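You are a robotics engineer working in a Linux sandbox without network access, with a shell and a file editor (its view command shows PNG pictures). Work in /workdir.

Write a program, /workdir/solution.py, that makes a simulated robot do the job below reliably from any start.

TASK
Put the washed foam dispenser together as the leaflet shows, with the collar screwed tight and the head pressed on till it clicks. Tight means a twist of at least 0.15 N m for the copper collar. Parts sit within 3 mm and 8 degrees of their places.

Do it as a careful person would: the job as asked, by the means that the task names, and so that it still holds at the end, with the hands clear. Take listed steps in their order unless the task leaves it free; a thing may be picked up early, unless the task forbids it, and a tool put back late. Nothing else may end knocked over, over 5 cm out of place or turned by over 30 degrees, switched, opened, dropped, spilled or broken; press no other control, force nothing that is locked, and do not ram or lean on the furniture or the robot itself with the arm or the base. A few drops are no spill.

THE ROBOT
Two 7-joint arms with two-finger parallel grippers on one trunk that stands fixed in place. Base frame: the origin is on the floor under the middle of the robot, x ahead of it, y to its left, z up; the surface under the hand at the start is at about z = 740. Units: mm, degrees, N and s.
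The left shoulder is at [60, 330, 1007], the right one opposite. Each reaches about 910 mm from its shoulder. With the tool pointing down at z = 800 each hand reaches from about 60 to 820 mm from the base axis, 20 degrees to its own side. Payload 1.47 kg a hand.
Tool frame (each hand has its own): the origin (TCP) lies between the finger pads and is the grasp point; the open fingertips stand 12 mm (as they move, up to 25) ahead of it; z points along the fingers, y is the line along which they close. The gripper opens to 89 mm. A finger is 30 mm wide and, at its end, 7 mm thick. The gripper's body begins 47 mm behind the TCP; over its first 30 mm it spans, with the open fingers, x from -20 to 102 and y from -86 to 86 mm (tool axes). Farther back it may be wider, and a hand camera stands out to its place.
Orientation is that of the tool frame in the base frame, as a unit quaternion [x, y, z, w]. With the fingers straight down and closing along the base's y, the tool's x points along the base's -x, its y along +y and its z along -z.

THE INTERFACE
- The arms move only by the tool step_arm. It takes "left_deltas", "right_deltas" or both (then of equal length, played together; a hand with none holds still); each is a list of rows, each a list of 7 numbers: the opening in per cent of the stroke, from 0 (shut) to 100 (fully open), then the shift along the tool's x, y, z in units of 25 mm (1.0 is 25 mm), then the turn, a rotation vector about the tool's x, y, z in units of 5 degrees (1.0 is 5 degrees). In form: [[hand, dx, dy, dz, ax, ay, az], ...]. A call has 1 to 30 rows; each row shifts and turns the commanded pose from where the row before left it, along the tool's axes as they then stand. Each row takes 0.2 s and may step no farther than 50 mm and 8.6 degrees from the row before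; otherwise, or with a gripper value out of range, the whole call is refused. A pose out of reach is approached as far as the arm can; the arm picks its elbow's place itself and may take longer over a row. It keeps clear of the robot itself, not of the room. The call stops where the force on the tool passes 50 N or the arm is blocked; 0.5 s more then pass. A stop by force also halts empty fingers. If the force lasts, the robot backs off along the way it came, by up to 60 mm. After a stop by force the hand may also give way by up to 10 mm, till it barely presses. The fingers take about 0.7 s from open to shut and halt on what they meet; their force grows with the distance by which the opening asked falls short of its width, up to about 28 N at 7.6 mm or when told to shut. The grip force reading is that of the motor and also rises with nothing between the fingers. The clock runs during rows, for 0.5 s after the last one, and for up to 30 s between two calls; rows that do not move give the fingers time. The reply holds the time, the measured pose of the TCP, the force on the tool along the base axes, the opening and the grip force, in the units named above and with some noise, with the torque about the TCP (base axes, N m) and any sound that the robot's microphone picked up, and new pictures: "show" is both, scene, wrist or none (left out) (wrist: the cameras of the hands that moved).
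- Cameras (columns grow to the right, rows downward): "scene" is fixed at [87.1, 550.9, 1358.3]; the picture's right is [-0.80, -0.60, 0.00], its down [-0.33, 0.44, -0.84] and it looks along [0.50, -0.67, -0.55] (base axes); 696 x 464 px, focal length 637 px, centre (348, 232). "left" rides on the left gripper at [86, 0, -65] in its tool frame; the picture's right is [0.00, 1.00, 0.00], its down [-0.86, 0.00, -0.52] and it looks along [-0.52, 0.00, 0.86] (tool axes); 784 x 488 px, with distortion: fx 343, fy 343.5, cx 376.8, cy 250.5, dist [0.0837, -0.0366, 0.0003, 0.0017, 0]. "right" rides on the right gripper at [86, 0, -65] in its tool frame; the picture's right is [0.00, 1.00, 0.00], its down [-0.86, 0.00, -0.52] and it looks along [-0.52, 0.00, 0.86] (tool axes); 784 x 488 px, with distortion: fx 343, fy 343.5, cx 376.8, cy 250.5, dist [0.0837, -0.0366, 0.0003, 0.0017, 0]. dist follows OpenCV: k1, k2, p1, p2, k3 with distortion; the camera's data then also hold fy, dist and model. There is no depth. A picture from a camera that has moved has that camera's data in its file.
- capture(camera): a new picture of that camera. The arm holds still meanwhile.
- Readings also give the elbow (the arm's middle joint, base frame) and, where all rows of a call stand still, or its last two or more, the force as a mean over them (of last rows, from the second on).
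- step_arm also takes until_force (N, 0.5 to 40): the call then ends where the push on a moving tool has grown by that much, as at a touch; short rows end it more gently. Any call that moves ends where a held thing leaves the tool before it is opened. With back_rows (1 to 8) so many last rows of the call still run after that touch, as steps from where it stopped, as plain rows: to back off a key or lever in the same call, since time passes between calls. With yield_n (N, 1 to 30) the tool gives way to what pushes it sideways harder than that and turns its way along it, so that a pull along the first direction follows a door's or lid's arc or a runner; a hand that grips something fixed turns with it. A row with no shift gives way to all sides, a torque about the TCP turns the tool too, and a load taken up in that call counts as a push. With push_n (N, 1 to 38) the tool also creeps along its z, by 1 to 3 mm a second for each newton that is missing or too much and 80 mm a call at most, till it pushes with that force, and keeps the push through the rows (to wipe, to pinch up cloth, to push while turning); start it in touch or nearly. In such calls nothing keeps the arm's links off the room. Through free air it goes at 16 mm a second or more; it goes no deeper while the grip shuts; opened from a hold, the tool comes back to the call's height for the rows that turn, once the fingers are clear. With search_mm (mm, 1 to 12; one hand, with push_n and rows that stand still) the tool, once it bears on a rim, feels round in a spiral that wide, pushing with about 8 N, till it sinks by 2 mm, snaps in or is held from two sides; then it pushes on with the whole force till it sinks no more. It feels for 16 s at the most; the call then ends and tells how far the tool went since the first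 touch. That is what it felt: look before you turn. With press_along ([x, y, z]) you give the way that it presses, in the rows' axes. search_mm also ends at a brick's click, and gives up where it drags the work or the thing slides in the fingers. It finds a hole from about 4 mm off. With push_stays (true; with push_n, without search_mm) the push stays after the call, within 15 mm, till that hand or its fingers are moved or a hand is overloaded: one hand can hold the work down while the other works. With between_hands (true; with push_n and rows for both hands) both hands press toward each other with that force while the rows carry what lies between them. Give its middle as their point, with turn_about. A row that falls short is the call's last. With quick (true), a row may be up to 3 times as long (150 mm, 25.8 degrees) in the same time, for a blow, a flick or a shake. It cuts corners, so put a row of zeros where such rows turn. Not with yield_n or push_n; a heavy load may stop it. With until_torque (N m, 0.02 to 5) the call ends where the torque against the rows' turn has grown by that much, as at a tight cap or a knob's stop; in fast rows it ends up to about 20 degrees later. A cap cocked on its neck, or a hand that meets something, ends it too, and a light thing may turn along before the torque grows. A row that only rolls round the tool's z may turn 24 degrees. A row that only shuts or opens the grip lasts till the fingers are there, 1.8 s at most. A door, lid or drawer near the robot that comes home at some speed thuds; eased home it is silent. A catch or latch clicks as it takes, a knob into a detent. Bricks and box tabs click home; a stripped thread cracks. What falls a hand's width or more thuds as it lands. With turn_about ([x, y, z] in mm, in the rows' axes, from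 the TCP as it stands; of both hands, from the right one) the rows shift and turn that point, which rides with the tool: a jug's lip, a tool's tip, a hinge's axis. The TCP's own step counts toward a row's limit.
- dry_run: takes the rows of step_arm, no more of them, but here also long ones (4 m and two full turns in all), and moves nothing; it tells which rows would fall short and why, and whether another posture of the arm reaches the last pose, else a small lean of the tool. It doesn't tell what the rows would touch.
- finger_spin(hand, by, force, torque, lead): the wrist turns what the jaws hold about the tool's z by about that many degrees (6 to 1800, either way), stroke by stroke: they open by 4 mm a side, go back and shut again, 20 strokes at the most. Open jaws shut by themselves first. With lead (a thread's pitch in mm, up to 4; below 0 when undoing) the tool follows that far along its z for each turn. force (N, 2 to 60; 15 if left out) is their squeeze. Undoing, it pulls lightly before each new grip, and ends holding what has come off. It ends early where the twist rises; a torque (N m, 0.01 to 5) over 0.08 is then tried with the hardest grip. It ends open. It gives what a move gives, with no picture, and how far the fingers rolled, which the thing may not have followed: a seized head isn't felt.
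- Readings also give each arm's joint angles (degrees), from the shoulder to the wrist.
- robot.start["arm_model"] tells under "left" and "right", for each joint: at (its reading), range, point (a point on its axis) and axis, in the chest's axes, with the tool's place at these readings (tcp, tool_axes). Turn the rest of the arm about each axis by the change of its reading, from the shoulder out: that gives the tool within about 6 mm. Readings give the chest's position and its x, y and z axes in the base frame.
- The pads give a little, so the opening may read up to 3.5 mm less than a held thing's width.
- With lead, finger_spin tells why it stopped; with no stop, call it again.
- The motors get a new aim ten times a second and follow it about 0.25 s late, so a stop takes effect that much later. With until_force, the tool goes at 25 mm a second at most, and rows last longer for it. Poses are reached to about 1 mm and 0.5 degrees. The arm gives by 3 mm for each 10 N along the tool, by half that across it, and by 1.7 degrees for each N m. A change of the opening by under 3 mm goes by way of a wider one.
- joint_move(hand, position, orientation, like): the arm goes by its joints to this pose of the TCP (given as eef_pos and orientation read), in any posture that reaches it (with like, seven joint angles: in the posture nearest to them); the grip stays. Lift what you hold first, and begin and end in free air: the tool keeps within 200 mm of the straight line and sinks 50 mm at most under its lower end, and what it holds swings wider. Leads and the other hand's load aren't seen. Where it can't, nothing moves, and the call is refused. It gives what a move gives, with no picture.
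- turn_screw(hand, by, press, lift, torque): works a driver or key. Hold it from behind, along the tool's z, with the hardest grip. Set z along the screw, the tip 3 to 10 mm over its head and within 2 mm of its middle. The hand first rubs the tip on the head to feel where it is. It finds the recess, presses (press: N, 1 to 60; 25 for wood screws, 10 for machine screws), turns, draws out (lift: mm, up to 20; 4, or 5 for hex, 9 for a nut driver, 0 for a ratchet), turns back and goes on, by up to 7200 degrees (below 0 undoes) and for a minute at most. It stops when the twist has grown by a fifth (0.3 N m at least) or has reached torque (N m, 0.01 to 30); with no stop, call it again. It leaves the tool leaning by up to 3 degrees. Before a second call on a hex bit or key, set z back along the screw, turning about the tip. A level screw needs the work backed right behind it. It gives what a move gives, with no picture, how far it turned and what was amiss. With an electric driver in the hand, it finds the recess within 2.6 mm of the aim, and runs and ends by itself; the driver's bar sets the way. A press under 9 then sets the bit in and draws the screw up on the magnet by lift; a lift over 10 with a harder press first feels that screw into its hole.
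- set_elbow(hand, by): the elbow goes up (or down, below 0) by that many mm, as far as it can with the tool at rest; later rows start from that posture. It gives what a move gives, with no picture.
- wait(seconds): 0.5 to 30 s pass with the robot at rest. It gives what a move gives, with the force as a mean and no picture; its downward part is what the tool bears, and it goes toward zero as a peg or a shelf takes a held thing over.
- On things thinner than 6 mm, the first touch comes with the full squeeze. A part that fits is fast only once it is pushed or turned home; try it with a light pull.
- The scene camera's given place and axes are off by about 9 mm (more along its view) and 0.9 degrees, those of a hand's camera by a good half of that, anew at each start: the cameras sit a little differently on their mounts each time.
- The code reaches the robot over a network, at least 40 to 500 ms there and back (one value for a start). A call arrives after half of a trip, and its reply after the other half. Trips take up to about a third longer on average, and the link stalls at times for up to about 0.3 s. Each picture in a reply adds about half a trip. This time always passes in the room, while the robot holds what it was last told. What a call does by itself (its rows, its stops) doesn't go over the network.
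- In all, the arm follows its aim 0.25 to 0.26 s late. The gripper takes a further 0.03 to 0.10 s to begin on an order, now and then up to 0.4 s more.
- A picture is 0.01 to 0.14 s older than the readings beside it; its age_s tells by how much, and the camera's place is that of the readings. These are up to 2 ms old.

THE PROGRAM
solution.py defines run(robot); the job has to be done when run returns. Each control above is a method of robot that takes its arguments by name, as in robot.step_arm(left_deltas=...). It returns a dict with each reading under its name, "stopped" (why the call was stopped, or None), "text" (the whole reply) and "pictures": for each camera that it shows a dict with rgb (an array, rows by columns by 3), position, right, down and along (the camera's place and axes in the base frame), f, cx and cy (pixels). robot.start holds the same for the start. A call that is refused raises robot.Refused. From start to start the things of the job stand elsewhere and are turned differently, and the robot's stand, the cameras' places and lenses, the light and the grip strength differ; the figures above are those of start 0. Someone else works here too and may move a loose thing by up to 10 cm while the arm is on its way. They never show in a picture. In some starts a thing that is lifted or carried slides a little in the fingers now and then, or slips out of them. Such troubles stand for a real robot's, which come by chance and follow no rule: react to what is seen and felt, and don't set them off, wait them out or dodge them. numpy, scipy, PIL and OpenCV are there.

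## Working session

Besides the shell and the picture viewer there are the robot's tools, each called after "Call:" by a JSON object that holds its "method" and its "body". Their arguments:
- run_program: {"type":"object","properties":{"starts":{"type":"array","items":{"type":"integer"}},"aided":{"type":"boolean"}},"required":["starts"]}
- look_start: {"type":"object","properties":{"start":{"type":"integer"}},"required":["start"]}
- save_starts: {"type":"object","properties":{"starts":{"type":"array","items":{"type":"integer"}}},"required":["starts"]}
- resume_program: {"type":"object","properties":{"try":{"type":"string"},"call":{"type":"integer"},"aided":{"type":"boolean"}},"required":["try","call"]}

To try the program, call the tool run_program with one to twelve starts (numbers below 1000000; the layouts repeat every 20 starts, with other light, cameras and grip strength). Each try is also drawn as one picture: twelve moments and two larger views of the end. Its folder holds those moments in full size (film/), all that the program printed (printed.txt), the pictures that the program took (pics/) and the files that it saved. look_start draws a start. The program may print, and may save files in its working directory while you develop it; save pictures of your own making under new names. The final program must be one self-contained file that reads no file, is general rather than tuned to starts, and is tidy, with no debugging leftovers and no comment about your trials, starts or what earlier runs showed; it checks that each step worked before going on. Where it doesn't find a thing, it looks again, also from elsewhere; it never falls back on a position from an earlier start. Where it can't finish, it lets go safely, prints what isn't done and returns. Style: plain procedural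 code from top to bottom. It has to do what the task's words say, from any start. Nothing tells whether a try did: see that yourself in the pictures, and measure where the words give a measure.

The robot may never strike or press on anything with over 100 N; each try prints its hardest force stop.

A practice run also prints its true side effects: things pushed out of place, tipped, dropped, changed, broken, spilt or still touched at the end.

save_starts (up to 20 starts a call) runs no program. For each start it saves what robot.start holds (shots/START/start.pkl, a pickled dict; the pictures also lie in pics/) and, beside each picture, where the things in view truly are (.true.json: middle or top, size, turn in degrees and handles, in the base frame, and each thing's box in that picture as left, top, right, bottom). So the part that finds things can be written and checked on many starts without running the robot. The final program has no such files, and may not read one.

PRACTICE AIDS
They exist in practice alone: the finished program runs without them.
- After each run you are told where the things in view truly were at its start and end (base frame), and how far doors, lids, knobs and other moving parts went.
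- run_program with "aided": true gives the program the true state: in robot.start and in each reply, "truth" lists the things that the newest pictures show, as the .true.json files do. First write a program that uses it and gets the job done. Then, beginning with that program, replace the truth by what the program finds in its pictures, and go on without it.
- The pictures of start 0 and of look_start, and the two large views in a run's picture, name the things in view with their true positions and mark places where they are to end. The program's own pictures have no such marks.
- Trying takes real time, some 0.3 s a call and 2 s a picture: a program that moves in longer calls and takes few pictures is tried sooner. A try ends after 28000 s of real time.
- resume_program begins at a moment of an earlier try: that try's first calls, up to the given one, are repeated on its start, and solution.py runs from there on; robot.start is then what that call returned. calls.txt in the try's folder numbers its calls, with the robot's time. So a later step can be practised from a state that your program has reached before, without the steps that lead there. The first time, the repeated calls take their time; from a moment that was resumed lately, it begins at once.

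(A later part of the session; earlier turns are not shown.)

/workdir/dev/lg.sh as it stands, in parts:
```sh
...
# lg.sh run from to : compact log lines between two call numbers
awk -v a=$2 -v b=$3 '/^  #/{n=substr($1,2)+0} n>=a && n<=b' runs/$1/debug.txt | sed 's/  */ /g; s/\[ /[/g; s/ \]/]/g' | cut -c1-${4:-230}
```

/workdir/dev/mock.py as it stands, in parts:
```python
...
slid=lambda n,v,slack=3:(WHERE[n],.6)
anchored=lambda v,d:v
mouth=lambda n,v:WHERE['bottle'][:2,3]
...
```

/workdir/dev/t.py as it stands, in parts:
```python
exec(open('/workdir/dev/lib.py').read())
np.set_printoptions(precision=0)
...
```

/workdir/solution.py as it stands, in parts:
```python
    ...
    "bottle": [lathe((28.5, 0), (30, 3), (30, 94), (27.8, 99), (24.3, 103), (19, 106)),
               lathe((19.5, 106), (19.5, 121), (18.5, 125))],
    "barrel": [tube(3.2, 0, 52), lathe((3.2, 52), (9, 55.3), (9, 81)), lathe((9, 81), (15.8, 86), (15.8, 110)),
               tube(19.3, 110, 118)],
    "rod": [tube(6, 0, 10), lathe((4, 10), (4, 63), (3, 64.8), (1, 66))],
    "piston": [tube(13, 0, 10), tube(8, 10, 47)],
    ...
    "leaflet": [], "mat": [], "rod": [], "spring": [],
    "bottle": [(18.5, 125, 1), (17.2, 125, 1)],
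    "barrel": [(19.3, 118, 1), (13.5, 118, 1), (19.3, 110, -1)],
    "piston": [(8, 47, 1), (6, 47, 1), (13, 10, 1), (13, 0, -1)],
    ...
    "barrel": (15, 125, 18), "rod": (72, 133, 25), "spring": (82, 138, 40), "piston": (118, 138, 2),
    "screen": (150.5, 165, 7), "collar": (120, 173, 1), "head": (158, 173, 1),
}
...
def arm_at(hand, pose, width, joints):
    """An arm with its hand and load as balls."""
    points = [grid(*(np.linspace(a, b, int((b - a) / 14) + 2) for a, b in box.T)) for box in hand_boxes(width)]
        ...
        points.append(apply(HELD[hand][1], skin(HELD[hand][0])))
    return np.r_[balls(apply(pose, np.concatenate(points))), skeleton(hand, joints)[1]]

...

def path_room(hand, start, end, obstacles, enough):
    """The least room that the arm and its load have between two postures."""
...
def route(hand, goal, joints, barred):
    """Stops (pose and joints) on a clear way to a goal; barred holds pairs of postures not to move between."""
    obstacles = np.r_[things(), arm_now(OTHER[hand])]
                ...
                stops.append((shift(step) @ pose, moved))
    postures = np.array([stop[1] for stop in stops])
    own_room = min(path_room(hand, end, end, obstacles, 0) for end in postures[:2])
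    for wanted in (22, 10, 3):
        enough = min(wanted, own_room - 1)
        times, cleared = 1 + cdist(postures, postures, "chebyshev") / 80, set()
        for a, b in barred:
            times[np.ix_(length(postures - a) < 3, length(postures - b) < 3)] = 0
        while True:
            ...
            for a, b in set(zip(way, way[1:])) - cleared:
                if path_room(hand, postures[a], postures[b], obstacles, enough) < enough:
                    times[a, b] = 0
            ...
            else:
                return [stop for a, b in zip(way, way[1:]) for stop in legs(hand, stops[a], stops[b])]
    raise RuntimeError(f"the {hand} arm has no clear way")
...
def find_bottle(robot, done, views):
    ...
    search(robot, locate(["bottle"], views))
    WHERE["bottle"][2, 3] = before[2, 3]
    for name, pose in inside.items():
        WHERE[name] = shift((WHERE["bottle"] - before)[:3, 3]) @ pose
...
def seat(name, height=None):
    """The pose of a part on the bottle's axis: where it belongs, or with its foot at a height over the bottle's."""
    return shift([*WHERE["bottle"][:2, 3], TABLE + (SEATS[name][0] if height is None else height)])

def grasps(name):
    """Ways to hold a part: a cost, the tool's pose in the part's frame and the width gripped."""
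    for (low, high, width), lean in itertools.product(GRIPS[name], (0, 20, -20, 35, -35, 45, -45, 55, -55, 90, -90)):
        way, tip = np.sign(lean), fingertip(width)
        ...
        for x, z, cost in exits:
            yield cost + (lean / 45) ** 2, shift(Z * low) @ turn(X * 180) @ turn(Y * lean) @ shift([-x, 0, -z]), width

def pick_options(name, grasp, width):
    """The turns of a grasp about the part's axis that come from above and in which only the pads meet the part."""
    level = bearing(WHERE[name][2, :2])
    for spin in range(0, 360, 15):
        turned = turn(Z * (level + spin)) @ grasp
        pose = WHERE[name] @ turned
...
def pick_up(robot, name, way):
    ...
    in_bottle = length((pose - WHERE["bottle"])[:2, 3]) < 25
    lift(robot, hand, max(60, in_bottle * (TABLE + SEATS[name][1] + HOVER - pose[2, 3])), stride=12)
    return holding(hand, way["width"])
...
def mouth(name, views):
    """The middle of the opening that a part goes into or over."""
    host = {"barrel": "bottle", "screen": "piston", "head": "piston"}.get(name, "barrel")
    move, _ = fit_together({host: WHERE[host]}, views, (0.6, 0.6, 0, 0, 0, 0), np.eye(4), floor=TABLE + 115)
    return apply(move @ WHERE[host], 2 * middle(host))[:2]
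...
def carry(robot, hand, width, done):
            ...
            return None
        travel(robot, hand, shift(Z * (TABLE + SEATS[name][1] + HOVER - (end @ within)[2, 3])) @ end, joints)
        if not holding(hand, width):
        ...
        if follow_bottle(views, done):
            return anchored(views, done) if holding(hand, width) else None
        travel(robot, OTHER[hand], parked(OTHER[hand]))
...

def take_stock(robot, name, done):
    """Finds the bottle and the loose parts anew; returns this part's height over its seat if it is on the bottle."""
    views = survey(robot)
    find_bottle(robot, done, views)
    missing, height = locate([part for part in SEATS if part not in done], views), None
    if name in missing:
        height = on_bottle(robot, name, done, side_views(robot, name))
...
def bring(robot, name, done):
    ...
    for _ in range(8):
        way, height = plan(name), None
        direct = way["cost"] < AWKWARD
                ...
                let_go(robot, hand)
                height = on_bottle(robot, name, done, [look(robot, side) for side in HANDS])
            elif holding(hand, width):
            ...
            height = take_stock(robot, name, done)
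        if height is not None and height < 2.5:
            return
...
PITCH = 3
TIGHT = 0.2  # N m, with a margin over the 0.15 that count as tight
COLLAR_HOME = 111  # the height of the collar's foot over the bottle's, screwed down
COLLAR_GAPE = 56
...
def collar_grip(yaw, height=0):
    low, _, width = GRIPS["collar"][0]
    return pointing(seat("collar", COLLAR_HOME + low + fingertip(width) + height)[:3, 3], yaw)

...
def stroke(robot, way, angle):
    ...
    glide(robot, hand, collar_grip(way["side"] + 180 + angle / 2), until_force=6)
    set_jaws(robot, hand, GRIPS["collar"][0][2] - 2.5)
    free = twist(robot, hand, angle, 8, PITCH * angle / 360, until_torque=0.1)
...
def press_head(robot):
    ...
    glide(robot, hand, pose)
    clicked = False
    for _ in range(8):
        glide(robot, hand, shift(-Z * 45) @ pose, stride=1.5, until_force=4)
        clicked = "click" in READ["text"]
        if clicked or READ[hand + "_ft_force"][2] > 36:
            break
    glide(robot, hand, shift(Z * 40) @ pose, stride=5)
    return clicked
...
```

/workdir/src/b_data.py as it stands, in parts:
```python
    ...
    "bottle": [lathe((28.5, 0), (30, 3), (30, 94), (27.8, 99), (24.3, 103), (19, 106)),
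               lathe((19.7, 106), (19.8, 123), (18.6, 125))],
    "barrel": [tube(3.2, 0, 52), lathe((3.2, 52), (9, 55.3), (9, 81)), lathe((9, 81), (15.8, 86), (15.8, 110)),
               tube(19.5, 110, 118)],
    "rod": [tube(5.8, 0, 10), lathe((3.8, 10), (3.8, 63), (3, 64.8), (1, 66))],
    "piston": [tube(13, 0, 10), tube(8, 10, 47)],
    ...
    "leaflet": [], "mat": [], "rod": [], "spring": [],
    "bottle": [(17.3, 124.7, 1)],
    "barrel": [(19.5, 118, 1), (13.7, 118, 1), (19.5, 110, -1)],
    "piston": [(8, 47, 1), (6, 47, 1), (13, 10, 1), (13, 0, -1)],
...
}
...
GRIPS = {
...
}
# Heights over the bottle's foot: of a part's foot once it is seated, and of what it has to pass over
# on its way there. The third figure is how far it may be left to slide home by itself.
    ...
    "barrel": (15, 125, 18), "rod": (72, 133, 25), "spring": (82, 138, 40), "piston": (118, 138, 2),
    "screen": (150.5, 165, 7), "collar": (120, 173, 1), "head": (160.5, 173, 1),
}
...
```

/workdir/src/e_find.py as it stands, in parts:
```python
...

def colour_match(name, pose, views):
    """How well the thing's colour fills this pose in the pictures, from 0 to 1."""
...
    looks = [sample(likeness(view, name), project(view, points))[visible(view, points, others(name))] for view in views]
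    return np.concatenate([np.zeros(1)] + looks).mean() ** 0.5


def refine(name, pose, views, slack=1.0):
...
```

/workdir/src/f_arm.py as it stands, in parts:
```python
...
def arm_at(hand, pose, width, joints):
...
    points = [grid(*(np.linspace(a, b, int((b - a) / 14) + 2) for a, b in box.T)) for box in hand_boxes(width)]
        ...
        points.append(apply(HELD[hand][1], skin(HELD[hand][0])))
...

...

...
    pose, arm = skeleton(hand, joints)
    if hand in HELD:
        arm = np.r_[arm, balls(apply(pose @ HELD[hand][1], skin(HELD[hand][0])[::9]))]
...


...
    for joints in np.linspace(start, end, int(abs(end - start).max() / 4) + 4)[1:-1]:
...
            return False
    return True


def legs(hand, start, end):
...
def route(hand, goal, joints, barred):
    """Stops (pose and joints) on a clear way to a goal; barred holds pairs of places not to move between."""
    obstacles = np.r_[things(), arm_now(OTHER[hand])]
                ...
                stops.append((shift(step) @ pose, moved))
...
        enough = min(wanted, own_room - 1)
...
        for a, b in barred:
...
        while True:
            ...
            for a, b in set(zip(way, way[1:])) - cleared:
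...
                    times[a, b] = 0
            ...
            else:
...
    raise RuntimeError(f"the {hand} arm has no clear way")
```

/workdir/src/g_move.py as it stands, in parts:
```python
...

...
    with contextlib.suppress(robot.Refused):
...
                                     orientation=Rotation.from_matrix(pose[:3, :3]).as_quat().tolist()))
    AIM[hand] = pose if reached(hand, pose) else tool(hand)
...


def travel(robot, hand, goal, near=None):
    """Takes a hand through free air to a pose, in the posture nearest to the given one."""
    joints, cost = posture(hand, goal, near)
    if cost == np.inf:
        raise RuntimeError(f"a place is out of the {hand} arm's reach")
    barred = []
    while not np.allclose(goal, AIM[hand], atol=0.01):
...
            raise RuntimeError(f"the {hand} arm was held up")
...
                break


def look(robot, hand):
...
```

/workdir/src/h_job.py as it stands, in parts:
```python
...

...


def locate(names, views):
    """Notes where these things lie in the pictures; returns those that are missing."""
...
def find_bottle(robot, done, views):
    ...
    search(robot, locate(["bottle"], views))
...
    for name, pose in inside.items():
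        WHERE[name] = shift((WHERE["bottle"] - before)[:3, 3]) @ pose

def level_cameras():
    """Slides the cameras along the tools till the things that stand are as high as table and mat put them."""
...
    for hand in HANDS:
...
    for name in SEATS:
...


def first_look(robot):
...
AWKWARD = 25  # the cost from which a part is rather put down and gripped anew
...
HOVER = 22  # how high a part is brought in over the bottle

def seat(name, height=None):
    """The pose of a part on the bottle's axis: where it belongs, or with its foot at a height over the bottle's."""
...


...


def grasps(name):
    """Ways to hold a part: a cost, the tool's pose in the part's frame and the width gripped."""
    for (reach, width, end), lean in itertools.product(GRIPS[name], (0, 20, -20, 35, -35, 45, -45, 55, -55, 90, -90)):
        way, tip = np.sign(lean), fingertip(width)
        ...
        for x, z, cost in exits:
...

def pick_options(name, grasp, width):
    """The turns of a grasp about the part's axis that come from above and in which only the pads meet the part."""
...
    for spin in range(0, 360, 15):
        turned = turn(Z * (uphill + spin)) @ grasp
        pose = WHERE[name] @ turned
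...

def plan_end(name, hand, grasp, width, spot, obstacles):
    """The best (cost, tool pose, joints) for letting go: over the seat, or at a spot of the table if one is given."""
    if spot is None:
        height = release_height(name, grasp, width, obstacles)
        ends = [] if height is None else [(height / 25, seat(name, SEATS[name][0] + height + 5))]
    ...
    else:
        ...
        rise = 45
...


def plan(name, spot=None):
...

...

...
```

```bash
cd /workdir && export OMP_NUM_THREADS=1 OPENBLAS_NUM_THREADS=1 && cp -r src /tmp/src_013 && python3 - <<'E'
exec(open('/workdir/dev/sub.py').read())
# ---- data
sub('b_data.py','lathe((19.5, 106), (19.5, 121), (18.5, 125))','lathe((19.7, 106), (19.8, 123), (18.6, 125))')
sub('b_data.py','"bottle": [(18.5, 125, 1), (17.2, 125, 1)]','"bottle": [(17.3, 124.7, 1)]')
sub('b_data.py','tube(19.3, 110, 118)','tube(19.5, 110, 118)')
sub('b_data.py','[(19.3, 118, 1), (13.5, 118, 1), (19.3, 110, -1)]','[(19.5, 118, 1), (13.7, 118, 1), (19.5, 110, -1)]')
sub('b_data.py','[tube(6, 0, 10), lathe((4, 10), (4, 63)','[tube(5.8, 0, 10), lathe((3.8, 10), (3.8, 63)')
s=open('src/b_data.py').read(); a=s.index('# Where a part can be gripped'); b=s.index('# Heights over')
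s=s[:a]+'''# Where a part can be gripped: the height that the pads reach to, its width there, and whether the
# fingers come from its top (180) or from its foot (0).
GRIPS = {
    "barrel": [(107, 38.4, 180)], "rod": [(53, 8, 180)], "spring": [(23, 12.4, 180)],
    "piston": [(29, 16, 180), (14, 26, 0)], "screen": [(13.5, 10.5, 180), (10, 10.5, 0)],
    "collar": [(9, 47.3, 180), (17, 47.3, 0)], "head": [(20, 30.5, 180), (-10, 21.8, 180), (16, 21.8, 0)],
}
'''+s[b:]; open('src/b_data.py','w').write(s)
sub('b_data.py','"head": (158, 173, 1)','"head": (160.5, 173, 1)')
# ---- arm
sub('f_arm.py','''    """An arm with its hand and load as balls."""''','''    """An arm with its column, hand and load as balls."""''')
sub('f_arm.py',"    return np.r_[balls(apply(pose, np.concatenate(points))), skeleton(hand, joints)[1]]",
"    column = balls(shoulder(hand) - grid([0], [0], (0, 90, 180)), 125)\n    return np.r_[balls(apply(pose, np.concatenate(points))), skeleton(hand, joints)[1], column]")
redef('f_arm.py','path_room','''
def room_at(hand, joints, obstacles):
    """The least room that the arm, its hand and its load have in a posture."""
    pose, arm = skeleton(hand, joints)
    if hand in HELD:
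        arm = np.r_[arm, balls(apply(pose @ HELD[hand][1], skin(HELD[hand][0])[::9]))]
    return min(*hand_gaps(pose, opening(hand), obstacles), ball_gap(arm, obstacles))


def path_clear(hand, start, end, obstacles, enough, caution):
    """Whether there is enough room between two postures, and caution mm more for each degree away from both."""
    for joints in np.linspace(start, end, int(abs(end - start).max() / 4) + 4)[1:-1]:
        extra = caution * min(abs(joints - start).max(), abs(joints - end).max(), 45)
        if room_at(hand, joints, obstacles + (0, 0, 0, extra)) < enough:
            return False
    return True
''')
sub('f_arm.py','''    own_room = min(path_room(hand, end, end, obstacles, 0) for end in postures[:2])
    for wanted in (22, 10, 3):''','''    own_room = min(room_at(hand, end, obstacles) for end in postures[:2])
    for wanted, caution in ((22, 1), (15, 0.5), (8, 0.2), (3, 0)):''')
sub('f_arm.py',"if path_room(hand, postures[a], postures[b], obstacles, enough) < enough:","if not path_clear(hand, postures[a], postures[b], obstacles, enough, caution):")
sub('f_arm.py','''        times, cleared = 1 + cdist(postures, postures, "chebyshev") / 80, set()
        for a, b in barred:
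            times[np.ix_(length(postures - a) < 3, length(postures - b) < 3)] = 0''',
'''        times, cleared = 1 + cdist(postures, postures, "chebyshev") / 80 + cdist(places, places) / 200, set()
        for a, b in barred:
            times[np.ix_(length(places - a) < 15, length(places - b) < 15)] = 0''')
sub('f_arm.py',"    postures = np.array([stop[1] for stop in stops])\n","    places, postures = np.array([pose[:3, 3] for pose, _ in stops]), np.array([angles for _, angles in stops])\n")
sub('f_arm.py',"barred holds pairs of postures not to move between","barred holds pairs of places not to move between")
sub('f_arm.py',"return [stop for a, b in zip(way, way[1:]) for stop in legs(hand, stops[a], stops[b])]","return [stops[stop] for stop in way]")
redef('g_move.py','travel','''
def swing_to(robot, hand, pose, joints):
    """Moves an arm by its joints; tells whether it got there."""
    with contextlib.suppress(robot.Refused):
        READ.update(robot.joint_move(hand=hand, position=pose[:3, 3].tolist(), like=joints.tolist(),
                                     orientation=Rotation.from_matrix(pose[:3, :3]).as_quat().tolist()))
    AIM[hand] = pose if reached(hand, pose) else tool(hand)
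    return reached(hand, pose)


def travel(robot, hand, goal, near=None):
    """Takes a hand through free air to a pose, in the posture nearest to the given one."""
    joints, cost = posture(hand, goal, near)
    if cost == np.inf:
        raise RuntimeError(f"a place is out of the {hand} arm's reach")
    barred = []
    while not np.allclose(goal, AIM[hand], atol=0.01):
        if len(barred) > 3:
            raise RuntimeError(f"the {hand} arm was held up")
        for start, end in itertools.pairwise(route(hand, goal, joints, barred)):
            if not all(swing_to(robot, hand, *stop) for stop in legs(hand, start, end)):
                barred.append((start[0][:3, 3], end[0][:3, 3]))
                break
''')
# ---- vision helpers
redef('e_find.py','colour_match','''
def colour_match(name, pose, views):
    """How well the thing's colour fills this pose in the pictures, from 0 to 1."""
    points = apply(pose, np.r_[core(name), ring(1.5, 2 * middle(name)[2] - 2.5, 4)])
    looks = [sample(likeness(view, name), project(view, points))[visible(view, points, others(name))] for view in views]
    return np.concatenate([np.zeros(1)] + looks).mean() ** 0.5
''')
E
cat > /tmp/new_h.py <<'E'
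exec(open('/workdir/dev/sub.py').read())
F='h_job.py'
sub(F,'def locate(names, views):','''def ground(place):
    """The height of the table or the mat under a place."""
    return TABLE + 5 * np.all(abs(apply(inverse(WHERE["mat"]), place)[:2]) < (80, 130))


def locate(names, views):''')
sub(F,'    WHERE["bottle"][2, 3] = before[2, 3]\n','    WHERE["bottle"][2, 3] = ground(WHERE["bottle"][:3, 3])\n')
redef(F,'level_cameras','''
def level_cameras():
    """Slides the cameras along the tools till the things that stand are as high as table and mat put them."""
    feet = [WHERE[name][:3, 3] for name in ("bottle", *SEATS) if tilt_of(WHERE[name]) < 1]
    error = np.median([foot[2] - ground(foot) for foot in feet])
    for hand in HANDS:
        MOUNT[hand] = shift(error * np.array([0, -0.52, 0.86])) @ MOUNT[hand]
    for name in SEATS:
        WHERE[name] = shift(-Z * error) @ WHERE[name]
    WHERE["bottle"][2, 3] = ground(WHERE["bottle"][:3, 3])
''')
sub(F,'return shift([*WHERE["bottle"][:2, 3], TABLE + (SEATS[name][0] if height is None else height)])','return shift(WHERE["bottle"][:3, 3] + Z * (SEATS[name][0] if height is None else height))')
sub(F,'def grasps(name):','''def level(pose):
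    """How high a pose is over the bottle's foot."""
    return pose[2, 3] - WHERE["bottle"][2, 3]


def grasps(name):''')
sub(F,"for (low, high, width), lean in","for (reach, width, end), lean in")
sub(F,"yield cost + (lean / 45) ** 2, shift(Z * low) @ turn(X * 180) @ turn(Y * lean) @ shift([-x, 0, -z]), width","yield cost + (lean / 45) ** 2, shift(Z * reach) @ turn(X * end) @ turn(Y * lean) @ shift([-x, 0, -z]), width")
sub(F,"    level = bearing(WHERE[name][2, :2])\n","    uphill = bearing(WHERE[name][2, :2])\n")
sub(F,"turn(Z * (level + spin))","turn(Z * (uphill + spin))")
redef(F,'plan_end','''
def plan_end(name, hand, grasp, width, spot, obstacles):
    """The best (cost, tool pose, joints) for letting go: over the seat, or at a spot of the table if one is given."""
    if spot is None:
        height = release_height(name, grasp, width, obstacles)
        ends = [] if height is None else [(height / 25, seat(name, SEATS[name][0] + height + 5))]
        rise = max(45, SEATS[name][1] + HOVER - SEATS[name][0] - (height or 0))
    else:
        rests = [resting(name, tilt, -bearing(grasp[:3, 2]), 0) for tilt in {tilt for tilt, _ in RESTS[name] if tilt < 100}]
        ends = [(tilt_of(rest) / 15 + (rest[2, 3] - TABLE) / 10, shift(spot) @ rest) for rest in rests]
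        rise = 45
    options = [(cost, about(apply(end, middle(name)), turn(Z * spin)) @ end @ grasp)
               for cost, end in ends if (end @ grasp)[2, 2] < 0.2 for spin in range(0, 360, 15)]
    return easiest(hand, options, width + 8, obstacles, Z * rise)
''')
sub(F,"in_bottle * (TABLE + SEATS[name][1] + HOVER - pose[2, 3])","in_bottle * (SEATS[name][1] + HOVER - level(pose))")
sub(F,"shift(Z * (TABLE + SEATS[name][1] + HOVER - (end @ within)[2, 3])) @ end","shift(Z * (SEATS[name][1] + HOVER - level(end @ within))) @ end")
sub(F,'{"barrel": "bottle", "screen"','{"barrel": "bottle", "collar": "bottle", "screen"')
sub(F,"floor=TABLE + 115)","floor=TABLE + (90 if host == \"bottle\" else 120))")
redef(F,'fit_held','''
def fit_held(hand, views):
    """Measures how the part sits in the fingers; it counts as having slid only where that fits clearly better."""
    name = HELD[hand][0]
    spin = 5 * (name == "head")
    pose, edges = fit(name, held_pose(hand), views, (1.5, 1, 1.5, 0.2, 0.5, spin), AIM[hand])
    for drop in (0, 7):
        moved, better = fit(name, shift(-Z * drop) @ held_pose(hand), views, (4, 1, 4, 0.5, 6, spin), AIM[hand])
        if better.mean() > edges.mean() + 0.04:
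            pose, edges = moved, better
    HELD[hand] = (name, inverse(AIM[hand]) @ pose)
''')
redef(F,'insert','''
def lower(robot, hand, width):
    """Lowers the held part into its seat, feeling round for the opening where it bears on a rim."""
    name, within = HELD[hand]
    height = release_height(name, inverse(within), width, things())
    depth = SEATS[name][0] + (SEATS[name][2] if height is None else height)
    for step in range(6):
        if step % 2:
            play(robot, hand, [row(hand)] * 5, AIM[hand], push_n=3, search_mm=4, press_along=(-AIM[hand][2, :3]).tolist())
            AIM[hand] = tool(hand)
        else:
            lift(robot, hand, depth - level(held_pose(hand)), stride=2.5, until_force=2.5)
        if not holding(hand, width) or level(held_pose(hand)) < depth + 2.5:
            return hand in HELD
    return False


def insert(robot, hand, width, done, views):
    """Lines the held part up under both cameras and lowers it; tells whether it went in."""
    name = HELD[hand][0]
    above = seat(name, SEATS[name][1] + HOVER / 2)[2, 3]
    for attempt in range(4):
        fit_held(hand, views)
        askew = tilt_of(held_pose(hand)) > 3 + 2 * attempt
        glide(robot, hand, plumb(hand, [*mouth(name, views), above]), until_force=3)
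        if not askew and lower(robot, hand, width):
            return True
        lift(robot, hand, above - held_pose(hand)[2, 3] if hand in HELD else 60, stride=8)
        views = [look(robot, side) for side in HANDS]
        if not holding(hand, width) or not follow_bottle(views, done):
            break
    lift(robot, hand, HOVER)
    return False
''')
redef(F,'follow_bottle','''
def follow_bottle(views, done):
    """Fits the bottle with the parts that are in it; tells whether it still is about where it was.

    Each picture's camera is then shifted till the bottle's top lies in it just as known, so that errors cancel.
    """
    pose, sure = slid("bottle", views)
    if sure < 0.25:
        return False
    step = shift((pose - WHERE["bottle"])[:3, 3])
    WHERE.update({name: step @ WHERE[name] for name in ("bottle", *done)})
    top = {name: WHERE[name] for name in ("bottle", *done) if name not in ("rod", "spring")}
    for view in views:
        move, _ = fit_together(top, [view], (1, 1, 0.3, 0, 0, 0), camera(view), floor=TABLE + 90)
        view["given"] = move @ view["given"]
    return True
''')
redef(F,'anchored','')
sub(F,"return anchored(views, done) if holding(hand, width) else None","return views if holding(hand, width) else None")
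redef(F,'on_bottle','''
def coil_seen(robot):
    """Looks down into the barrel for the spring's warm tone around the blue rod."""
    hand = min(HANDS, key=lambda side: length(shoulder(side) - WHERE["barrel"][:3, 3]))
    travel(robot, OTHER[hand], parked(OTHER[hand]))
    view = look_at(robot, hand, apply(WHERE["barrel"], ring(5, 125, 12)), "spring", elevation=74, distance=170)
    barrel, _ = fit("barrel", WHERE["barrel"], [view], (1, 1, 0, 0, 0, 0))
    facing = shift(barrel[:3, 3]) @ turn(Z * bearing((camera(view) - barrel)[:3, 3]))
    coil = apply(facing, grid([5.5], (-2.5, 0, 2.5), range(92, 101, 2)))
    warmth = sample(tones(view), project(view, coil))[:, 1:3].sum(1).mean()
    return warmth > 0.2


def on_bottle(robot, name, done, views):
    """Looks for a part on the bottle and notes its pose; returns how far it is over its seat, or None."""
    heading = turn(Z * bearing(WHERE.pop(name, np.eye(4))[:3, 0]))
    if not follow_bottle(views, done):
        return None
    heights = range({"spring": 15, "collar": -10, "head": -10}.get(name, 0), 56, 5)
    matches = []
    for height in heights:
        pose, edges = fit(name, shift(Z * height) @ seat(name) @ heading, views, (1, 1, 2, 1, 1, 10 * (name == "head")))
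        matches.append((pose, edges * colour_match(name, pose, views)))
    pose, edges = max(matches, key=lambda match: np.sum(match[1] - SURE))
    if edges.mean() > SURE + 0.1 * (name == "spring"):
        height = level(pose) - SEATS[name][0]
    elif name == "spring" and coil_seen(robot):
        height = 0
    else:
        return None
    WHERE[name] = seat(name) @ heading if abs(height) < SEATED else pose
    return height
''')
sub(F,"HOVER = 22 ","SEATED = 3  # how near its seat a part has to be\nHOVER = 22 ")
sub(F,"height < 2.5:","height < SEATED:")
E
python3 /tmp/new_h.py && cat > src/i_run.py.new <<'E'
E
rm src/i_run.py.new; python3 - <<'E'
exec(open('/workdir/dev/sub.py').read())
F='i_run.py'
sub(F,'''    low, _, width = GRIPS["collar"][0]
    return pointing(seat("collar", COLLAR_HOME + low + fingertip(width) + height)[:3, 3], yaw)''','''    reach, width, _ = GRIPS["collar"][0]
    return pointing(seat("collar", COLLAR_HOME + reach + fingertip(width) + height)[:3, 3], yaw)''')
sub(F,'GRIPS["collar"][0][2] - 2.5','GRIPS["collar"][0][1] - 2.5')
sub(F,"TIGHT = 0.2  # N m, with a margin over the 0.15 that count as tight\n","")
redef(F,'torque','')
redef(F,'twist','''
def twist(robot, hand, angle, stride, torque):
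    """Turns the tool clockwise along the thread; tells whether the twist rose by that torque on the way."""
    count = int(np.ceil(abs(angle) / stride))
    step = shift(Z * PITCH * angle / count / 360) @ turn(Z * angle / count)
    play(robot, hand, [row(hand, step)] * count, AIM[hand] @ np.linalg.matrix_power(step, count), until_torque=torque)
    return "torque" in (READ["stopped"] or "")
''')
redef(F,'stroke','''
def stroke(robot, way, angle):
    """Turns the collar once, with a light grip; tells whether it met resistance."""
    hand = way["hand"]
    glide(robot, hand, collar_grip(way["side"] + 180 + angle / 2), until_force=6)
    set_jaws(robot, hand, GRIPS["collar"][0][1] - 2.5)
    resisted = twist(robot, hand, angle, 8, 0.1)
    set_jaws(robot, hand, COLLAR_GAPE)
    return resisted
''')
redef(F,'tighten','''
def tighten(robot, way):
    """Turns the collar slowly with a firm grip; tells whether it twice stood a twist well over 0.15 N m."""
    hand = way["hand"]
    for torque in (0.24, 0.19):
        glide(robot, hand, collar_grip(way["side"] + 180 + STROKE / 4), until_force=6)
        set_jaws(robot, hand, 0)
        tight = all(twist(robot, hand, 24, 0.8, torque) for _ in range(2))
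        set_jaws(robot, hand, COLLAR_GAPE)
        if tight:
            return True
    return False
''')
redef(F,'screw_collar','''
def screw_collar(robot, done):
    """Screws the collar down tight. One that jams on the way is undone and run on anew."""
    jammed = False
    for _ in range(3):
        way = hold_bottle(robot, done + ["collar"])
        hand, tight = way["hand"], False
        set_jaws(robot, hand, COLLAR_GAPE)
        travel(robot, hand, collar_grip(way["side"] + 180, 75), way["joints"])
        if lift(robot, hand, -75, until_force=4):
            for _ in range(6 * jammed):
                stroke(robot, way, -STROKE)
            tight = any(stroke(robot, way, STROKE) and tighten(robot, way) for _ in range(18))
        glide(robot, hand, collar_grip(way["side"] + 180, 75), stride=12)
        release_bottle(robot, way)
        height = inspect(robot, "collar", done, side_views(robot, "collar"))
        if height is None:
            bring(robot, "collar", done)
        elif tight and level(WHERE["collar"]) < COLLAR_HOME + SEATED:
            WHERE["collar"] = seat("collar", COLLAR_HOME)
            return
        jammed = tight and height is not None
    raise RuntimeError("the collar won't screw down tight")
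''')
sub('h_job.py','''def take_stock(robot, name, done):
    """Finds the bottle and the loose parts anew; returns this part's height over its seat if it is on the bottle."""
    views = survey(robot)
''','''def inspect(robot, name, done, views):
    """A part's height over its seat, or None if it is on the table.

    Where these pictures don't show it on the bottle, the bottle and all loose parts are found anew.
    """
    height = on_bottle(robot, name, done, views) if views else None
    if height is not None:
        return height
    views = survey(robot)
''')
sub('h_job.py',"    missing, height = locate([part for part in SEATS if part not in done], views), None\n","    missing = locate([part for part in SEATS if part not in done], views)\n")
sub('h_job.py',"way, height = plan(name), None","way, after = plan(name), []")
sub('h_job.py',"height = on_bottle(robot, name, done, [look(robot, side) for side in HANDS])","after = [look(robot, side) for side in HANDS]")
sub('h_job.py','''        if height is None:
            height = take_stock(robot, name, done)
''','''        height = inspect(robot, name, done, after)
''')
sub(F,'''    clicked = False
    for _ in range(8):
        glide(robot, hand, shift(-Z * 45) @ pose, stride=1.5, until_force=4)
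        clicked = "click" in READ["text"]
        if clicked or READ[hand + "_ft_force"][2] > 36:
            break
''','''    for force in (12, 20, 28, 38):
        glide(robot, hand, shift(-Z * 40) @ pose, stride=1.5, until_force=force)
        clicked = "click" in READ["text"]
        if clicked:
            break
''')
redef(F,'run','''
def run(robot):
    READ.update(robot.start)
    for hand in HANDS:
        AIM[hand], JAWS[hand], MOUNT[hand] = tool(hand), WIDE, np.eye(4)
        LAST_VIEW[hand] = make_view(hand, robot.start["pictures"][hand])
    first_look(robot)
    done = []
    for name in SEATS:
        bring(robot, name, done)
        if name == "collar":
            screw_collar(robot, done)
        done.append(name)
    press_head(robot)
    on_bottle(robot, "head", done[:-1], side_views(robot, "head"))
    for hand in HANDS:
        travel(robot, hand, parked(hand))
''')
E
cat > dev/teval.py <<'E'
# offline: hover measurement, on_bottle and find_bottle against the truth
exec(open('/workdir/dev/lib.py').read())
import re
np.set_printoptions(precision=1)
coil_seen=lambda r:True
mode=sys.argv[1]; ORDER=list(SEATS)
def snap(v,done):
    b=tpose(v,'bottle'); WHERE['bottle']=shift([1,-1,0])@b
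    for n in done: WHERE[n]=seat(n,111 if n=='collar' else None)
for d in sys.argv[2:]:
    V,L=loadlog(d); txt=open(d+'/debug.txt').read(); C={v['call']:v for v in V}; calls=sorted(C); out=[]
    prev=lambda c:calls[calls.index(c)-1]
    if mode=='hover':
        for m in re.finditer(r'#(\d+) pic[^\n]*\nSLID \(bottle[^\n]*\nFIT_HELD',txt):
            vs=[C[prev(int(m[1]))],C[int(m[1])]]; restore(vs[1]); h=list(HELD)[0]; n=HELD[h][0]; done=ORDER[:ORDER.index(n)]; snap(vs[1],done); T=vs[1]['state']['T']
            ok=follow_bottle(vs,done); fit_held(h,vs); mo=mouth(n,vs); host={"barrel": "bottle", "collar": "bottle", "screen": "piston", "head": "piston"}.get(n, "barrel")
            c=apply(held_pose(h),middle(n)); tc=apply(tpose(vs[1],n),middle(n))
            out.append('%s%s[%.1f %.1f %.1f]t%.0f/%d'%(n[:2],'' if ok else '!',*((c[:2]-mo)-(tc[:2]-T[host][:2])),c[2]-tc[2],tilt_of(held_pose(h)),T[n][3]))
    if mode=='on':
        for m in re.finditer(r'#(\d+) pic[^\n]*\nSLID \(bottle[^\n]*\n(?!FIT_HELD)',txt):
            k=re.search(r'ON_BOTTLE \((\w+)|(PLAN|FIND|hold_bottle)',txt[m.end():])
            if not k or not k[1]: continue
            n=k[1]; vs=[C[prev(int(m[1]))],C[int(m[1])]]; restore(vs[1]); done=ORDER[:ORDER.index(n)]; snap(vs[1],done); T=vs[1]['state']['T']
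            su=slid('bottle',vs)[1]; hh=on_bottle(None,n,done,vs); e=0
            if hh is not None and n!='spring': p=shift(Z*hh)@seat(n)@turn(Z*bearing(WHERE[n][:3,0])); p,e=fit(n,p,vs,(1,1,1,1,1,10*(n=='head'))); e=e.mean()*colour_match(n,p,vs)
            out.append('%s %s(%.2f,b%.2f)'%(n[:2],'None' if hh is None else '%.1f'%(hh-(tpose(vs[1],n)[2,3]-seat(n)[2,3])),e,su))
    if mode=='find':
        for m in re.finditer(r'#(\d+) pic[^\n]*\n(FIND \(mat[^\n]*\n)?FIND \(bottle',txt):
            i=calls.index(int(m[1])); vs=[C[c] for c in calls[i-7:i+1]]; restore(vs[-1])
            if m[2]: MOUNT.update(C[calls[i+1]]['state']['MOUNT'])
            p,su=find('bottle',vs); out.append('none' if p is None else '%.0f(%.2f z%.0f)'%(length(p[:2,3]-vs[-1]['state']['T']['bottle'][:2]),su,p[2,3]-740))
    print(d[-2:],*out,flush=True)
E
(python3 dev/teval.py hover runs/013*; python3 dev/teval.py find runs/013*) > /tmp/m0 2>&1 & python3 dev/teval.py on runs/013* > /tmp/m1 2>&1; wait; cat /tmp/m0 /tmp/m1
```

```text
10 ba[0.2 -0.4 -0.4]t0/0 ro[-0.8 0.2 -0.2]t0/0 ro[0.2 -0.8 1.4]t0/1 sp[0.1 0.2 0.0]t0/1 pi[-0.8 0.5 -0.3]t0/0 sc[0.2 -0.1 0.6]t6/2 co[-0.1 -0.4 0.7]t0/0 he[-0.6 0.6 0.0]t0/2 he[0.3 0.3 0.5]t1/1 he[-0.4 0.8 -0.0]t0/1 he[0.7 0.2 0.0]t1/2
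21 ba[-1.3 -1.0 1.2]t0/0 ro[-0.7 -0.0 -0.7]t0/0 sp[1.1 -0.5 0.7]t0/0 pi[0.3 -0.6 0.6]t0/0 sc[0.7 1.1 -0.9]t0/1 sc[1.1 0.2 -0.8]t1/5 co[0.2 -0.3 -0.0]t1/0
22 ba[3.9 3.5 -0.4]t0/1 ro[-0.9 -1.6 -1.0]t0/0
27 ba[-0.4 -3.3 2.2]t2/1 ro[-0.0 -1.4 1.2]t0/1 sp[0.5 1.3 0.8]t5/0 pi[0.1 -0.2 -0.1]t0/0 sc[0.8 -0.7 -0.4]t0/1 co[0.0 0.2 1.4]t1/2
t4 ba[2.0 2.8 1.7]t0/0 ro[0.4 0.8 -0.2]t0/0 sp[0.1 -0.1 0.5]t0/0 pi[0.2 -0.0 -0.3]t3/0 sc[0.7 -0.6 0.0]t0/0
t5 ba[-0.2 0.7 3.5]t0/1 ro[0.7 -0.2 3.0]t0/1 sp[-1.7 -1.0 3.4]t4/0 pi[-1.6 -2.9 2.3]t0/0 pi[-1.0 -0.2 0.6]t0/0 sc[-2.3 0.7 3.2]t5/177
t6 ba[0.4 -0.7 -1.5]t0/1
t9 ba[-2.1 -3.3 1.6]t1/1 ba[-0.1 -0.8 -0.2]t1/1 ro[0.5 -1.1 0.3]t0/0 sp[-0.6 -1.8 -2.8]t2/1 pi[0.3 0.3 -1.2]t5/0 sc[0.3 2.0 -0.2]t4/1 co[-0.4 2.1 -2.2]t0/1
10 0(0.61 z2) 1(0.65 z1) 1(0.64 z1) 16(0.17 z1) 0(0.49 z0)
21 1(0.58 z1)
22 1(0.62 z0) 1(0.65 z1)
27 1(0.56 z1) 1(0.53 z1) 0(0.56 z1) 0(0.35 z0) 23(0.16 z0) 0(0.31 z0)
t4 1(0.62 z0) 1(0.67 z-0) 1(0.66 z0)
t5 0(0.60 z2) 1(0.66 z2) 14(0.17 z0) 1(0.40 z1) 1(0.66 z1) 1(0.29 z1) 1(0.38 z1) 1(0.68 z2) 1(0.34 z1) 1(0.40 z1)
t6 1(0.60 z2) 1(0.60 z2) 3(0.13 z-0) 21(0.21 z2) 19(0.20 z-1) 21(0.19 z-3)
t9 2(0.52 z-0) 2(0.52 z0)
10 ba None(0.00,b0.64) ro 0.7(0.64,b0.54) ro 0.5(0.68,b0.51) sp 0.0(0.00,b0.59) pi -0.2(0.52,b0.58) sc -0.7(0.39,b0.58) co 1.1(0.49,b0.53) co 1.3(0.49,b0.57) he 0.4(0.64,b0.70) he -1.1(0.57,b0.66) he -0.9(0.65,b0.75) he -0.1(0.62,b0.72) he -0.5(0.56,b0.66)
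21 ba 0.6(0.33,b0.40) ro -0.6(0.77,b0.60) sp 0.0(0.00,b0.57) pi 0.0(0.57,b0.62) sc None(0.00,b0.57) sc None(0.00,b0.59) co -0.8(0.48,b0.64)
22 ba None(0.00,b0.40) ro 0.5(0.64,b0.48) ro 0.3(0.80,b0.54)
27 ba 0.9(0.33,b0.46) ro 0.4(0.72,b0.44) sp 0.0(0.00,b0.47) pi -1.1(0.45,b0.47) sc None(0.00,b0.46)
t4 ba 2.1(0.37,b0.39) ro 0.7(0.79,b0.60) ro 0.1(0.79,b0.59) sp 0.0(0.00,b0.50) pi -0.9(0.59,b0.62) sc -0.0(0.36,b0.62)
t5 ba 2.1(0.42,b0.49) ro 7.5(0.45,b0.51) ro 0.3(0.68,b0.54) sp 0.0(0.00,b0.58) pi 0.2(0.57,b0.56) sc -1.1(0.48,b0.43)
t6
t9 ba None(0.00,b0.24) ro -0.6(0.54,b0.47) sp 0.0(0.00,b0.40) pi -1.6(0.49,b0.41) sc -1.4(0.38,b0.32) co -0.7(0.50,b0.36) co 2.4(0.36,b0.37)
```

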